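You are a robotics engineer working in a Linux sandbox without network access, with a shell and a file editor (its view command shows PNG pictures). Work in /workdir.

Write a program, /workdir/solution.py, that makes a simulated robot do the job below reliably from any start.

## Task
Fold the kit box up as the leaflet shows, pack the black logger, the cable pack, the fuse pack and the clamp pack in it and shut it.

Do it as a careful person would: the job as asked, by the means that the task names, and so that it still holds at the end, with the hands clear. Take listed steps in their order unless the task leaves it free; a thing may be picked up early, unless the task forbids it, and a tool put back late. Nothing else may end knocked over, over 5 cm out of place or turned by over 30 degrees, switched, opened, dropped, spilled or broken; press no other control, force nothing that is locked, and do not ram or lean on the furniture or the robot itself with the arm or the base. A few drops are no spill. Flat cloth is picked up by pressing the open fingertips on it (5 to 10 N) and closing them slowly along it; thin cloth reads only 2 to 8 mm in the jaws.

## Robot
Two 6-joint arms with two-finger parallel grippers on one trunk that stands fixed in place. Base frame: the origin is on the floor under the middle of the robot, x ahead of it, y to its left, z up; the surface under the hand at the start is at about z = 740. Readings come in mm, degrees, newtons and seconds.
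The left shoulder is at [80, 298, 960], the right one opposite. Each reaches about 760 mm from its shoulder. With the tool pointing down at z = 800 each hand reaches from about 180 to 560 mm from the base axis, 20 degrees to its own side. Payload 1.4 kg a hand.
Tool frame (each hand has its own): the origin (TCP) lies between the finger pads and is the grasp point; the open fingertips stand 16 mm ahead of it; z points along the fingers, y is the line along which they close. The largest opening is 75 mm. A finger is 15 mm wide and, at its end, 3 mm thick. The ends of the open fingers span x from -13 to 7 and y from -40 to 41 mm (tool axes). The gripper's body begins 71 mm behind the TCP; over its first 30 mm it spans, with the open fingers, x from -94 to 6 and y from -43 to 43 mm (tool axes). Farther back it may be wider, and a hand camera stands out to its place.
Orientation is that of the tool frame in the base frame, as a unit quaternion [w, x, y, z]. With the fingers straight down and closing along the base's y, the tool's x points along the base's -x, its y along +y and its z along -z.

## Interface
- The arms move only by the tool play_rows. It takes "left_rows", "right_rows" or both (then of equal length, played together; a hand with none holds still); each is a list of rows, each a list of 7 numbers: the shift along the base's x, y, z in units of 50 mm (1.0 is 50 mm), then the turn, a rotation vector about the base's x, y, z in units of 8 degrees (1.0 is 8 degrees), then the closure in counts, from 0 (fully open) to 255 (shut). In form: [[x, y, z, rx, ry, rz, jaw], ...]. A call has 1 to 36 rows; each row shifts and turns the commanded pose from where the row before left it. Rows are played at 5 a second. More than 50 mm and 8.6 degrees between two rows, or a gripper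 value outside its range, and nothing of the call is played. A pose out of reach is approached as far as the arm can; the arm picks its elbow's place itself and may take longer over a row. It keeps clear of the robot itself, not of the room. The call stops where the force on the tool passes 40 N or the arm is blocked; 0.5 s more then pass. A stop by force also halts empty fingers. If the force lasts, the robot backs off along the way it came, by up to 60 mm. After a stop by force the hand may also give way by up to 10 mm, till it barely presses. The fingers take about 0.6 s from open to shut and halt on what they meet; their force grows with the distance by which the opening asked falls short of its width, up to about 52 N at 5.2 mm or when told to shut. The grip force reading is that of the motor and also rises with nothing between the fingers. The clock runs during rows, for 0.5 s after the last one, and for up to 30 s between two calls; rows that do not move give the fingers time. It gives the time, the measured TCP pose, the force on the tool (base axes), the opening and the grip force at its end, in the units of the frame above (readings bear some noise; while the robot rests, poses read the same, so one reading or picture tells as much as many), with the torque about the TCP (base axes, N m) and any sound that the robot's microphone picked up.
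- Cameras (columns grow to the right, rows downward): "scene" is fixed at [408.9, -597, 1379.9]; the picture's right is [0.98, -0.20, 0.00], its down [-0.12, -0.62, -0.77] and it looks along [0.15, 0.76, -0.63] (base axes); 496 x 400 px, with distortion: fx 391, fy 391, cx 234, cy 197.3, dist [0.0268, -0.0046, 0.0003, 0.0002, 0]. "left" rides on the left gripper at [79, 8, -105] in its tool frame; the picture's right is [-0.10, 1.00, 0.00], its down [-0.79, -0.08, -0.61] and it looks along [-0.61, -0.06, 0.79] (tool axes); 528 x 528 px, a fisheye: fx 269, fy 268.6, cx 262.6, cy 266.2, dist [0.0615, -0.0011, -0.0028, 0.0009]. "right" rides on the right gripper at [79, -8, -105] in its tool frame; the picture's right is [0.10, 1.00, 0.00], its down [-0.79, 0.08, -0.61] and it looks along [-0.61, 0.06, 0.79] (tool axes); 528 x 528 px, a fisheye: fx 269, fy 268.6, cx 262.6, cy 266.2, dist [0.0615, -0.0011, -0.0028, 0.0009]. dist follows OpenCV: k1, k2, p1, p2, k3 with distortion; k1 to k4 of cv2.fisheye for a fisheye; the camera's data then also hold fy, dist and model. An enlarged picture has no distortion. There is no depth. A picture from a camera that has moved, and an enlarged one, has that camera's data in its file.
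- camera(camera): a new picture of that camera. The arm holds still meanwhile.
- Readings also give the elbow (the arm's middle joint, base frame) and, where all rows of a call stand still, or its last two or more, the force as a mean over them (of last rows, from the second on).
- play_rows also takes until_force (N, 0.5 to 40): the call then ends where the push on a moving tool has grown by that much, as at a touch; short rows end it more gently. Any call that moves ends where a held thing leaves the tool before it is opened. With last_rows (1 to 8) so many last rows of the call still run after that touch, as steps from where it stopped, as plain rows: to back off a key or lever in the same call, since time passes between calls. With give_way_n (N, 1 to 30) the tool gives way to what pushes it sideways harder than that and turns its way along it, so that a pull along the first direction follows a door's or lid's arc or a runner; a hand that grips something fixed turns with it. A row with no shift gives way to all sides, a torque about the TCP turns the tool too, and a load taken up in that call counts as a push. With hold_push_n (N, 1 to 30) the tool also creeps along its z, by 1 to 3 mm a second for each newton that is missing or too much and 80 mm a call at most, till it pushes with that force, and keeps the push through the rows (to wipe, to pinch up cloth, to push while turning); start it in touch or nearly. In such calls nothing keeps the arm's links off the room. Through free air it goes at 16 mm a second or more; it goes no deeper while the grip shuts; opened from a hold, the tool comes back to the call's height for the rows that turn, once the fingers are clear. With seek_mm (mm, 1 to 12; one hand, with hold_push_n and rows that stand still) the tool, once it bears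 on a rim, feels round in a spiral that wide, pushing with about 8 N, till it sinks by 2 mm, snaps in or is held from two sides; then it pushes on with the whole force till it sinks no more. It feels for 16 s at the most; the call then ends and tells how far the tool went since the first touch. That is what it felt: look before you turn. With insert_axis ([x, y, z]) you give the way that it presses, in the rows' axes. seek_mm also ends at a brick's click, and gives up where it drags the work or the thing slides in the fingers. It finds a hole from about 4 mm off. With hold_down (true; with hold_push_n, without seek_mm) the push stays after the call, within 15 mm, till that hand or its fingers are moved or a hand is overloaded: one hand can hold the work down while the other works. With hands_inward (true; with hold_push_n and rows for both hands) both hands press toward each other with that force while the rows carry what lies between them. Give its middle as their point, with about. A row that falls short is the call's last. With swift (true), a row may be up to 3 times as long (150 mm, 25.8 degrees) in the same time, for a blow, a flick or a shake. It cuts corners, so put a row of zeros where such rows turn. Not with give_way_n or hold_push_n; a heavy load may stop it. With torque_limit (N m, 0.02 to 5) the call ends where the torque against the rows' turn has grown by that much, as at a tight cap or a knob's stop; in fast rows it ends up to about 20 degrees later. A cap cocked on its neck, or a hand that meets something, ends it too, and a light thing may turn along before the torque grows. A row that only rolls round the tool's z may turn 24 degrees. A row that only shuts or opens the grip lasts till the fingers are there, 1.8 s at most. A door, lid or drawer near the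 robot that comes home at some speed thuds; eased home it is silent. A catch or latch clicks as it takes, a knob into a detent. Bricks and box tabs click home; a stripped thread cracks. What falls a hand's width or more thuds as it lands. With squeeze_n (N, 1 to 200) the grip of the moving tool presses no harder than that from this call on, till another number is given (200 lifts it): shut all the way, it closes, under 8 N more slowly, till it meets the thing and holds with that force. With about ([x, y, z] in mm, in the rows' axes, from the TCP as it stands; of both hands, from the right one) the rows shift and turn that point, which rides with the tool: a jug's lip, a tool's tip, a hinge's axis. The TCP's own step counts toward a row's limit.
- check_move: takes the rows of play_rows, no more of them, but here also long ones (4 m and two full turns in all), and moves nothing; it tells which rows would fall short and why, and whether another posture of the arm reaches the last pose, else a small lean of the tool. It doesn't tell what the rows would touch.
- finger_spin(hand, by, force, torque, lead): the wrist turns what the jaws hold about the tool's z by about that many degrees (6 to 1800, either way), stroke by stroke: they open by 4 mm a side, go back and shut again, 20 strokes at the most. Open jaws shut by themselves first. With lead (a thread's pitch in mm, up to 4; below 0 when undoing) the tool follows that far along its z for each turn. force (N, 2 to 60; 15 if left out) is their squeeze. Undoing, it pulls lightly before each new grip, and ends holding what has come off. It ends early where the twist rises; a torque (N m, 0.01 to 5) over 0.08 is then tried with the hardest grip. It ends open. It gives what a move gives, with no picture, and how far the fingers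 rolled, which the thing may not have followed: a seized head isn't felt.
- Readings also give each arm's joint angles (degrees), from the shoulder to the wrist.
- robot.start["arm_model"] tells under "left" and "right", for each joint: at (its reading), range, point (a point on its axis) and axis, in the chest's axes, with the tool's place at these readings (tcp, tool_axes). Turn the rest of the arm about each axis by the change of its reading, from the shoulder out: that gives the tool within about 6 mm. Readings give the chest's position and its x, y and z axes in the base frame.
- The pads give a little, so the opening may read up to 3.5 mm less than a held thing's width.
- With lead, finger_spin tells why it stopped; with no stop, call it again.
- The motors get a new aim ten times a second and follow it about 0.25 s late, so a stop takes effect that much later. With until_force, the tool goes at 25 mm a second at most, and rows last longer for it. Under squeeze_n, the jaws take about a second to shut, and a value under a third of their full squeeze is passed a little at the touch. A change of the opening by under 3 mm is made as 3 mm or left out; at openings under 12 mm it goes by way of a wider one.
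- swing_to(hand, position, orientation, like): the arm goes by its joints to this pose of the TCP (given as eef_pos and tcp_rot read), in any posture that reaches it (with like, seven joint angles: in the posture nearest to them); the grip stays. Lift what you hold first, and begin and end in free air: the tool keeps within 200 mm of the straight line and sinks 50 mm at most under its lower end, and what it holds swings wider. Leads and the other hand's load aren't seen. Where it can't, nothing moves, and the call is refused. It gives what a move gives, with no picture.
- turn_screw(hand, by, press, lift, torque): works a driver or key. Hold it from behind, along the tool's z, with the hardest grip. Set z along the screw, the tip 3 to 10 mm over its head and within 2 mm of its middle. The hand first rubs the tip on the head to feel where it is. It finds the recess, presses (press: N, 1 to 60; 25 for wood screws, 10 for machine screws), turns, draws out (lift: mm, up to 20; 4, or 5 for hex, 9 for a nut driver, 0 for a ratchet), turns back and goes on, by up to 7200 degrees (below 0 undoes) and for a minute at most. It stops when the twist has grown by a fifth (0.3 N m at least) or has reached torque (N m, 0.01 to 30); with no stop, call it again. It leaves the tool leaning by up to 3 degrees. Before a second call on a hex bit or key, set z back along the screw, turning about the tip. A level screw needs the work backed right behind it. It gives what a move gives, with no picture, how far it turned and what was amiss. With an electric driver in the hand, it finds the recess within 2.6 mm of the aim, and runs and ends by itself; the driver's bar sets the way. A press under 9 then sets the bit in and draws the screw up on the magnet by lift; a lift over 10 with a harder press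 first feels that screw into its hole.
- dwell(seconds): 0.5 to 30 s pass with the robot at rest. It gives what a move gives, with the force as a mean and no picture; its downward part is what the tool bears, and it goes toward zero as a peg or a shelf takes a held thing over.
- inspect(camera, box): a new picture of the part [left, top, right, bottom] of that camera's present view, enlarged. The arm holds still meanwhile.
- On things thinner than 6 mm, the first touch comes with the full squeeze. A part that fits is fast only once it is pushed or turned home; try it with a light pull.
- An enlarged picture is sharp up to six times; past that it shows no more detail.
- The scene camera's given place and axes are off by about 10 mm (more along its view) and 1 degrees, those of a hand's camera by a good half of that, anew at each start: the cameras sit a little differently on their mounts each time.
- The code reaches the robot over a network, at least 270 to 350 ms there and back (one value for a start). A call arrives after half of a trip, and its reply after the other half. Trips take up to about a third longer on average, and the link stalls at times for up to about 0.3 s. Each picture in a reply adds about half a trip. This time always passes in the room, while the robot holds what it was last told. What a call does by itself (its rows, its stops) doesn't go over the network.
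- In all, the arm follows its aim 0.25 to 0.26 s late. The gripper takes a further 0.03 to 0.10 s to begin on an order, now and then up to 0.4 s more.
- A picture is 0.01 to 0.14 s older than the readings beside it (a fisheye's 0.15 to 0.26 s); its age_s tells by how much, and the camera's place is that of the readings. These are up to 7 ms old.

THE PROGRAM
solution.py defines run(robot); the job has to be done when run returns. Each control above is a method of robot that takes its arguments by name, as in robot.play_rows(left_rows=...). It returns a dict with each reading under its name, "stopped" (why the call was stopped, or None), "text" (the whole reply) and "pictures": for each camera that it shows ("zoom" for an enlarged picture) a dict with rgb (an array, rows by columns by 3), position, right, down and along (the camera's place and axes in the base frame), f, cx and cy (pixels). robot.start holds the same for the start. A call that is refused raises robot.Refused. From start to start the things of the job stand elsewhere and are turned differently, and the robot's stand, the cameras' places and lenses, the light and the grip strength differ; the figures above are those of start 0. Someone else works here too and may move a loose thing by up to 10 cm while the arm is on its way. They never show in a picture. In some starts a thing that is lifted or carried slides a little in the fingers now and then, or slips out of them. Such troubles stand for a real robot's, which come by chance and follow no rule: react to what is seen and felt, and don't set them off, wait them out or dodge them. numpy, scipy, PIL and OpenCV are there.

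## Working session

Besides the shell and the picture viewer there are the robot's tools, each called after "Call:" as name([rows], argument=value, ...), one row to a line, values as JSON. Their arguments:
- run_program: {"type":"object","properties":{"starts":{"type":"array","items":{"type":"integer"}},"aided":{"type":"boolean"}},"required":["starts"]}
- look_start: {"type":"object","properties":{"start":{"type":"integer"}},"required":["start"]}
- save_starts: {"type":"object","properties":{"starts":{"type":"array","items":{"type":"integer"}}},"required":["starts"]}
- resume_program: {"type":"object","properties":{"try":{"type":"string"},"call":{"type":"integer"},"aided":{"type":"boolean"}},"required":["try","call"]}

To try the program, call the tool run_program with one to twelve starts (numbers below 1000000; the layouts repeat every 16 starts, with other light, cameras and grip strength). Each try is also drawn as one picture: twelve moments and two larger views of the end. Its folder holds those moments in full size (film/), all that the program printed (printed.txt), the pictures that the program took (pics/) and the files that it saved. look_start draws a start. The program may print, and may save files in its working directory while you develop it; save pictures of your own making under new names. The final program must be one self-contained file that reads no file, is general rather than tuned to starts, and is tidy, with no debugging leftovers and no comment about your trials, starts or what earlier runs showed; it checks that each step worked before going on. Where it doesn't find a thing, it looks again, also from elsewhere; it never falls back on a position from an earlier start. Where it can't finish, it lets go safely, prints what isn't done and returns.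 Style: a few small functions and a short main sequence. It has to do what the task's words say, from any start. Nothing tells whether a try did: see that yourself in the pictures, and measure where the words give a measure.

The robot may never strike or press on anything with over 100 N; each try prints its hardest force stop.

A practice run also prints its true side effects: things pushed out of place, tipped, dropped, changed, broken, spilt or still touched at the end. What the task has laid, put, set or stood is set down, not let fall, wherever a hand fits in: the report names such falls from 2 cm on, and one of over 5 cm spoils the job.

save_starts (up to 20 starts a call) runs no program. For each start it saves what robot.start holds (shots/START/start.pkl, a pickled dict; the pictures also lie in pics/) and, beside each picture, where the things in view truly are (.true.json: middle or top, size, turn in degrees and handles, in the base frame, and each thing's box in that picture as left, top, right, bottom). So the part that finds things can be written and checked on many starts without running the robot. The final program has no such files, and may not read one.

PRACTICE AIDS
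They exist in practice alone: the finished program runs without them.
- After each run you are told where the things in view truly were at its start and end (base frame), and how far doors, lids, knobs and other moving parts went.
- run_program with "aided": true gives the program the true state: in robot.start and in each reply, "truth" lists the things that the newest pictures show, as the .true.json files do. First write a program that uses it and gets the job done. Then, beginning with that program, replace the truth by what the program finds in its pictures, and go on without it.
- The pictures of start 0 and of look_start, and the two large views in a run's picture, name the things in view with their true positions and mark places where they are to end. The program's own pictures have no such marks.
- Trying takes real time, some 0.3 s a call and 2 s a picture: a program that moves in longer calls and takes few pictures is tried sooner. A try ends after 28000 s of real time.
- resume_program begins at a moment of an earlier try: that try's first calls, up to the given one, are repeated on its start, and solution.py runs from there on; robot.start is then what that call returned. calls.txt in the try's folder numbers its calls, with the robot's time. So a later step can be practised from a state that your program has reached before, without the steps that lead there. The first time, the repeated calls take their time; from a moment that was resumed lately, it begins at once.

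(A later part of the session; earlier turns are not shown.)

```bash
cd /workdir && cat dbg.py mk.py off.py mont.py && cat e7.py && cat a11.py
```

```text
import pickle, base64, zlib, traceback
np.set_printoptions(precision=1, suppress=True, linewidth=220)
class Spy:
    def __init__(s, robot, n=0):
        s.told=set(); s.robot=robot; s.start=robot.start; s.Refused=robot.Refused; s.n=n; s.truth={}; s.log=[]; s.note(robot.start)
    def note(s,r):
        for t in r.get('truth',[]) or []: s.truth[t['name'].replace('kit box ','')]=dict(t,n=s.n)
    def __getattr__(s,k):
        f=getattr(s.robot,k)
        def g(**kw):
            s.n+=1; r=f(**kw); s.note(r)
            odd=[l[:260] for l in r['text'].split('\n') if l.strip() and not l.startswith(('left_','right_','clock','chest','taken','stops so far','left joints allow','right joints allow')) and l[:22] not in s.told and 'times; it has' not in l]
            s.told|={l[:22] for l in odd if not any(w in l for w in ('short','click','sound','stop','hear'))}
            if odd: print('TEXT',s.n,odd,[k for k in r if 'sound' in k])
            return r
        return g
def checkpoint(name, body, state):
    spy=body.robot; body.robot=None; rep=body.reply; body.reply=None
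    pickle.dump((spy.n,dump(body),dump(state)),open(f'ck_{name}.pkl','wb')); body.robot=spy; body.reply=rep
    print('CHECKPOINT',name,spy.n)
def dump(o):
    if isinstance(o,dict): return {k:dump(v) for k,v in o.items()}
    if type(o).__name__ in ('Body','Arm','Box'): return ('OBJ',type(o).__name__,dump(o.__dict__))
    return o
def undump(o):
    if isinstance(o,dict): return {k:undump(v) for k,v in o.items()}
    if isinstance(o,tuple) and len(o)==3 and isinstance(o[0],str) and o[0]=='OBJ':
        c=globals()[o[1]]; x=c.__new__(c); x.__dict__.update(undump(o[2])); return x
    return o
def restore(robot):
    n,b,s=pickle.loads(zlib.decompress(base64.b64decode(STATE)))
    body=undump(b); body.robot=Spy(robot,n); body.reply=robot.start
    for a in body.arms.values(): a.__dict__.setdefault('push',np.zeros(3))
    return body,undump(s)
def peek(body,P,tag='',half=62):
    """scene zoom + true angles"""
    spy=body.robot
    sc=SCENE; d=np.array(P)-sc['position']; z=d@sc['along']; u=[sc['cx']+sc['f']*(d@sc['right'])/z,sc['cy']+sc['f']*(d@sc['down'])/z]
    h=half*sc['f']/z/0.4; u=[np.clip(u[0],h,495-h),np.clip(u[1],h*.8,399-h*.8)]
    spy.inspect(camera='scene',box=[int(u[0]-h),int(u[1]-h*.8),int(u[0]+h),int(u[1]+h*.8)])
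    angs(body,tag)
def angs(body,tag=''):
    T=body.robot.truth; k=T.get('kit box')
    print(f'[{body.robot.n}]',tag,k and (k['centre'],k['yaw'],k['tilt']),{n:t['now'] for n,t in T.items() if 'now' in t and abs(t['now'])>0.5})
def say(body,h,B,tag='',at=(0,0,0)):
    a=body.arms[h]; T=inverse(B)@a.pose()
    print(tag,h,'tip',apply(T,at),'z',np.round(T[:3,2],2).tolist(),'lag',a.aim-a.q,'F',a.force@B[:3,:3],'w',a.width)

def zoom(body,h,P,half=45):
    a=body.arms[h]; lens=dict(cx=262.6,cy=266.2,f=269,fy=268.6,dist=[0.0615,-0.0011,-0.0028,0.0009])
    u=project(lens,apply(inverse(a.pose()@a.mount),P))
    u=np.clip(u,half,527-half)
    return body.robot.inspect(camera=h,box=[int(u[0]-half),int(u[1]-half),int(u[0]+half),int(u[1]+half)])

def now(body,name):
    t=body.robot.truth.get(name,{'now':np.nan,'n':-1})
    return t['now'] if t['n']==body.robot.n else -1000-t['now']
def true_box(body):
    k=body.robot.truth['kit box']
    return frame((k['centre'][0],k['centre'][1],TABLE),rot(Z*(k['yaw']-180)))
import sys,base64,zlib,pickle,re,os
parts=os.environ.get('PARTS','core.py dbg.py').split()
s=''.join(open(p).read() for p in parts)+open(sys.argv[1]).read()
st=int(sys.argv[2]); sc=pickle.load(open(f'shots/{st%16}/start.pkl','rb'))['pictures']['scene']
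s+='\nSCENE={'+','.join(f'"{k}":np.array({sc[k].tolist() if hasattr(sc[k],"tolist") else sc[k]})' for k in ('position','right','down','along','f','cx','cy'))+'}\n'
if len(sys.argv)>3:
    raw=open(sys.argv[3],'rb').read(); s+='STATE="'+base64.b64encode(zlib.compress(raw)).decode()+'"\n'
    print('resume',os.path.dirname(sys.argv[3]),'call',pickle.loads(raw)[0])
else: s+='STATE=None\n'
open('solution.py','w').write(s)
import sys,glob,json
from PIL import Image
import os
exec(''.join(open(p).read() for p in os.environ.get('PARTS','core.py dbg.py').split()))
def load_ck(p):
    n,b,s=pickle.load(open(p,'rb')); return undump(b),undump(s)
def load_pic(p):
    s=json.load(open(p[:-4]+'.json')); s['rgb']=np.array(Image.open(p).convert('RGB')); return s
import sys
from PIL import Image
def mont(files,out,cols=3,scale=1.0):
    ims=[Image.open(f).convert('RGB') if isinstance(f,str) else Image.fromarray(f) for f in files]
    w=max(i.size[0] for i in ims);h=max(i.size[1] for i in ims)
    rows=(len(ims)+cols-1)//cols
    W=Image.new('RGB',(w*cols,h*rows))
    for i,m in enumerate(ims): W.paste(m,((i%cols)*w,(i//cols)*h))
    if scale!=1: W=W.resize((int(W.size[0]*scale),int(W.size[1]*scale)),Image.LANCZOS)
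    W.save(out)
if __name__=='__main__':
    mont(sys.argv[3:],'/workdir/v/a.png',int(sys.argv[1]),float(sys.argv[2]))
def run(robot):
    body,B=restore(robot); L,R=body.arms['left'],body.arms['right']; M=B[:3,:3]
    def P(x,w,lean,y=20,h=3):
        T=tool(vec(0,0,0),vec(sin(lean),0,-cos(lean)),Y)
        s=np.sign(T[0,1])
        return B@tool(vec(x,y,h),vec(sin(lean),0,-cos(lean)),Y,(0,s*w/2,0))
    def tell(tag,pic=True):
        T=inverse(B)@L.pose(); s=np.sign(T[0,1])
        if pic: zoom(body,'right',apply(B,(-105,20,30)),60)
        print(tag,'A',apply(T,(0,s*L.width/2,0)),'B',apply(T,(0,-s*L.width/2,0)),'w',L.width,'F',L.force@M,'g',body.reply['left_grip_force'],body.robot.truth['right side']['now'],body.robot.truth['kit box']['centre'][0])
    body.move({'right':[Stop(B@tool(vec(-115,-150,20),vec(0,sin(45),-cos(45)),-Y),OPEN,free=True)]})
    lean,x,F,w=5,-83,28,63
    body.move({'left':[Stop(frame(Z*50)@P(x,w,lean),w,free=True),Stop(frame(Z*10)@P(x,w,lean))]}); body.settle('left',frame(Z*10)@P(x,w,lean)); tell('hover',0)
    body.move({'left':[Stop(P(x,w,lean)),Stop(P(x,w,3),push=(0,0,-F))]},step=4,rest=2); tell('down',0)
    body.move({'left':[Stop(P(x,60,3),0,push=(0,0,-F))]},rest=5,squeeze_n=15); tell('pinch')
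    for a,sq in ((-10,15),(-20,20),(-30,22),(-40,22),(-50,22)):
        w=L.width
        body.move({'left':[Stop(P(-90,w,a),0,push=(0,0,-F))]},turn=3,rest=1,squeeze_n=sq); tell(a)
        if L.width<35: break
    body.move({'left':[Stop(L.pose(),75),Stop(frame(Z*50)@L.pose(),75)]}); tell('off')
    checkpoint('lift',body,B)
exec(open('off.py').read())
body,B=load_ck('runs/007_start13/ck_cal.pkl')
for a in body.arms.values(): a.offsets*=0
def pinch_pose(A,out,w,lean,cam,tilt=0):
    z=-Z*cos(lean)-out*sin(lean); side=np.cross(Z,out)*cam
    y=out*cos(lean)-Z*sin(lean)
    z=z*cos(tilt)+side*sin(tilt)
    return tool(A+y*w/2,z,side)
def best(hand,A,out,tilts=(0,)):
    arm=body.arms[hand]; res=[]
    for cam in (1,-1):
      for tilt in tilts:
        q,e=arm.posture(pinch_pose(A,out,62,5,cam,tilt))
        if e>1 or q[2]<25 or arm.solve(frame(Z*50)@pinch_pose(A,out,62,5,cam,tilt),q)[1]>1: continue
        top=0
        for l in range(5,56,5):
            q,e=arm.solve(pinch_pose(A,out,40 if l<30 else 15,-l,cam,tilt),q)
            if e>1 or q[2]<25: break
            top=l
        res.append((top,cam,tilt))
    return max(res) if res else None
for name,h,out,hand in (('far',(88,50),X,'left'),('near',(-88,0),-X,'left'),('near',(-88,0),-X,'right'),('farwing',(84,-245),X,'right'),('nearwing',(-84,-230),-X,'right'),('flap',(0,-295),-Y,'right'),('inner',(0,133),Y,'left')):
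    print(name,hand)
    for x in (430,400,370,340):
        print('  ',x,[ (lambda r: '   -   ' if r is None else '%2d %+d%+3d'%r)(best(hand,vec(x+h[0],y+h[1],743),out)) for y in (240,200,160,120,80,40)])
```

```bash
cd /workdir && cat e9.py e8.py && ls runs start0/pics shots/13 && cat shots/13/pics/*scene.true.json | head -150
```

```text
def run(robot):
    body,B=restore(robot); L,R=body.arms['left'],body.arms['right']
    R.aim=R.q.copy(); R.push=np.zeros(3)
    body.move({'left':[Stop(frame(Z*70)@L.pose())],'right':[Stop(frame(Z*70)@R.pose())]})
    B=frame((477+OFF[0],122+OFF[1],TABLE),rot(Z*(-5+OFF[2]))); M=B[:3,:3]
    def W(th,r=37,off=4.5,y=30):
        d=vec(-cos(th),0,sin(th)); n=vec(-sin(th),0,-cos(th))
        return B@tool(vec(-91.4,y,1.5)+r*d+off*n,vec(sin(32),-.2,-cos(32)),Y)
    N=lambda th,F:M@vec(sin(th),0,cos(th))*F
    def tell(tag,pic=True):
        T=inverse(B)@L.pose()
        body.picture('right')
        k=body.robot.truth['kit box']
        print(tag,'tip',T[:3,3],'F',L.force@M,'SIDE',now(body,'right side'),k['centre'],k['tilt'])
        return body.robot.truth['right side']['now']
    H=B@tool(vec(5,-50,3),vec(.25,.9,-1),-Y)
    body.move({'right':[Stop(frame(Z*60)@H,20,free=True),Stop(frame(Z*8)@H)]})
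    body.move({'right':[Stop(H),Stop(H,push=(0,0,-20))]},step=4,rest=2); say(body,'right',B,'hold')
    body.move({'left':[Stop(W(90,70)),Stop(W(55,70)),Stop(W(55))]}); at=tell('start')
    for goal,wait in ((150,0),(180,0)):
        body.move({'left':[Stop(W(at-6))]+[Stop(W(t),push=N(t,6*min(1,(t-at)/40))) for t in np.r_[np.arange(at,goal,10),goal]]},step=6,rest=2)
        if wait: body.robot.dwell(seconds=wait)
        tell(goal)
        body.move({'left':[Stop(W(t)) for t in np.arange(goal,goal*.5-15,-10)]},step=6,rest=2); at=tell('off')
    checkpoint('lift',body,B)
OFF=(-3.6,4.8,0.4)
def run(robot):
    body,B=restore(robot); L,R=body.arms['left'],body.arms['right']; M=B[:3,:3]
    def W(th,r,y=0):
        d=vec(-cos(th),0,sin(th))
        return B@tool(vec(-92.4,y,1.5)+r*d,-d,Y)
    def tell(tag,pic=True):
        T=inverse(B)@L.pose(); s=np.sign(T[0,1])
        if pic: zoom(body,'right',apply(B,(-95,0,30)),70)
        k=body.robot.truth['kit box']
        print(tag,'tip',T[:3,3],'ang %.1f'%np.degrees(np.arctan2(-T[2,2],T[0,2])),'w',L.width,'F',L.force@M,'g',body.reply['left_grip_force'],'SIDE',body.robot.truth['right side']['now'],k['centre'],k['tilt'])
        return body.robot.truth['right side']['now']
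    now=tell('start')
    for goal,wait in ((75,0),(90,0),(90,8),(110,0),(130,0)):
        th=max(45,now); r=22
        body.move({'left':[Stop(W(th,70),48,free=True),Stop(W(th,r))]},step=15); body.settle('left',W(th,r))
        body.move({'left':[Stop(W(th,r),0)]},rest=5,squeeze_n=45); tell('grip')
        body.move({'left':[Stop(W(th,r-3),0,push=(0,0,-5)),Stop(W(goal,r-3),0,push=(0,0,-6))]},turn=4,rest=2)
        if wait: body.robot.dwell(seconds=wait)
        tell(goal)
        body.move({'left':[Stop(W(goal,r),75),Stop(W(goal-15,r+5),75),Stop(W(goal-15,75),75)]},rest=2); now=tell('off')
    body.robot.dwell(seconds=20); tell('later')
    checkpoint('lift',body,B)
runs:
002_start6
003_start13
004_start11
005_start13
006_start1
006_start13
006_start8
007_start13
008_start13
009_start13
010_start13
011_start13
012_start13
013_start13
014_start13
015_start13
016_start13
017_start13
018_start13
019_start13
020_start13
021_start13

shots/13:
pics
start.pkl

start0/pics:
000_left.json
000_left.png
000_right.json
000_right.png
000_scene.json
000_scene.png
{"time_s": 0.0, "things": [{"name": "kit box", "centre": [443.0, 120.0, 741.0], "size": [183.0, 173.0, 3.0], "yaw": -173.0, "tilt": 0, "foot_top_z": [740.0, 743.0], "box": [170, 167, 256, 225]}, {"name": "black logger", "centre": [343.0, -296.0, 749.0], "size": [70.0, 40.0, 18.0], "yaw": 59.0, "tilt": 0, "foot_top_z": [740.0, 758.0], "box": [184, 326, 218, 370]}, {"name": "kit box inside", "top": [443.0, 119.0, 743.0], "size": [156.0, 136.0], "yaw": -173.0}, {"name": "cable pack", "centre": [537.0, -328.0, 749.0], "size": [75.0, 45.0, 18.0], "yaw": 2.0, "tilt": 0, "foot_top_z": [740.0, 758.0], "box": [284, 322, 331, 358]}, {"name": "fuse pack", "centre": [352.0, 429.0, 748.0], "size": [50.0, 35.0, 17.0], "yaw": 20.0, "tilt":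 0, "foot_top_z": [740.0, 757.0]}, {"name": "clamp pack", "centre": [482.0, 400.0, 749.0], "size": [60.0, 40.0, 18.0], "yaw": -171.0, "tilt": 0, "foot_top_z": [740.0, 758.0], "box": [195, 124, 217, 140]}, {"name": "kit box right front ear", "centre": [315.0, 218.0, 741.0], "handles": [[316.0, 241.0, 741.0]], "moves": "turns", "axis": [0.99, 0.12, 0.0], "pivot": [317.0, 189.0, 741.0], "now": -0.0, "shut_open": [90.0, 0.0], "box": [151, 171, 169, 186]}, {"name": "kit box right side", "centre": [328.0, 107.0, 741.0], "moves": "turns", "axis": [-0.12, 0.99, 0.0], "pivot": [352.0, 109.0, 741.0], "now": 0.0, "shut_open": [90.0, 0.0], "box": [153, 182, 186, 230]}, {"name": "kit box right back ear", "centre": [341.0, -3.0, 741.0], "handles": [[347.0, -24.0, 741.0]], "moves": "turns", "axis": [-0.99, -0.12, 0.0], "pivot": [337.0, 24.0, 741.0], "now": 0.0, "shut_open": [90.0, 0.0], "box": [168, 224, 191, 245]}, {"name": "kit box right lid wing", "centre": [364.0, -111.0, 741.0], "handles": [[351.0, -124.0, 741.0]], "moves": "turns", "axis": [-0.12, 0.99, 0.0], "pivot": [382.0, -106.0, 741.0], "now": 0.0, "shut_open": [90.0, 0.0], "box": [183, 241, 215, 292]}, {"name": "kit box front wall", "centre": [430.0, 231.0, 741.0], "moves": "turns", "axis": [0.99, 0.12, 0.0], "pivot": [433.0, 206.0, 741.0], "now": -0.0, "shut_open": [90.0, 0.0], "box": [165, 157, 232, 181]}, {"name": "kit box wall top", "centre": [427.0, 258.0, 741.0], "moves": "turns", "axis": [0.99, 0.12, 0.0], "pivot": [427.0, 255.0, 741.0], "now": -0.0, "shut_open": [90.0, 0.0], "box": [167, 156, 226, 171]}, {"name": "kit box inner wall", "centre": [423.0, 286.0, 741.0], "handles": [[422.0, 302.0, 741.0]], "moves": "turns", "axis": [0.99, 0.12, 0.0], "pivot": [426.0, 262.0, 741.0], "now": -0.0, "shut_open": [90.0, 0.0],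 "box": [173, 147, 225, 168]}, {"name": "kit box back wall", "centre": [456.0, 10.0, 741.0], "moves": "turns", "axis": [-0.99, -0.12, 0.0], "pivot": [453.0, 34.0, 741.0], "now": -0.0, "shut_open": [90.0, 0.0], "box": [187, 207, 263, 240]}, {"name": "kit box lid", "centre": [468.0, -96.0, 741.0], "moves": "turns", "axis": [-0.99, -0.12, 0.0], "pivot": [459.0, -14.0, 741.0], "now": 0.0, "shut_open": [90.0, 0.0], "box": [194, 220, 291, 295]}, {"name": "kit box lid flap", "centre": [480.0, -196.0, 741.0], "handles": [[482.0, -209.0, 741.0]], "moves": "turns", "axis": [-0.99, -0.12, 0.0], "pivot": [478.0, -176.0, 741.0], "now": 0.0, "shut_open": [90.0, 0.0], "box": [218, 270, 293, 309]}]}
```

View /workdir/start0/pics/000_scene.png

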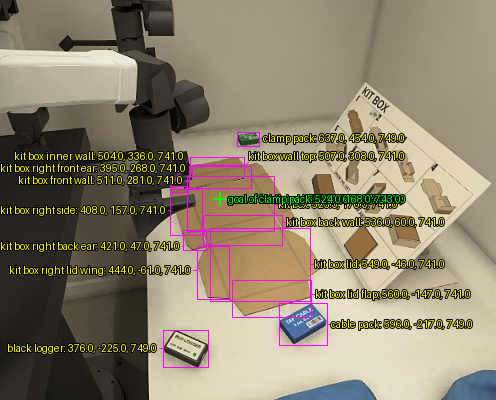

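```bash
cd /workdir && ls runs/021_start13/pics runs/020_start13/pics | head -60; ls v
```

```text
runs/020_start13/pics:
170_right.json
170_right.png
175_right.json
175_right.png
177_right.json
177_right.png
179_right.json
179_right.png
182_right.json
182_right.png
184_right.json
184_right.png

runs/021_start13/pics:
171_right.json
171_right.png
176_right.json
176_right.png
178_right.json
178_right.png
180_right.json
180_right.png
183_right.json
183_right.png
185_right.json
185_right.png
a.png
all0.png
all1.png
leaf.png
rect.png
s0.png
```

```bash
cd /workdir && python3 mont.py 3 1 runs/021_start13/pics/171_right.png runs/021_start13/pics/176_right.png runs/021_start13/pics/185_right.png
```

```text
(no output)
```

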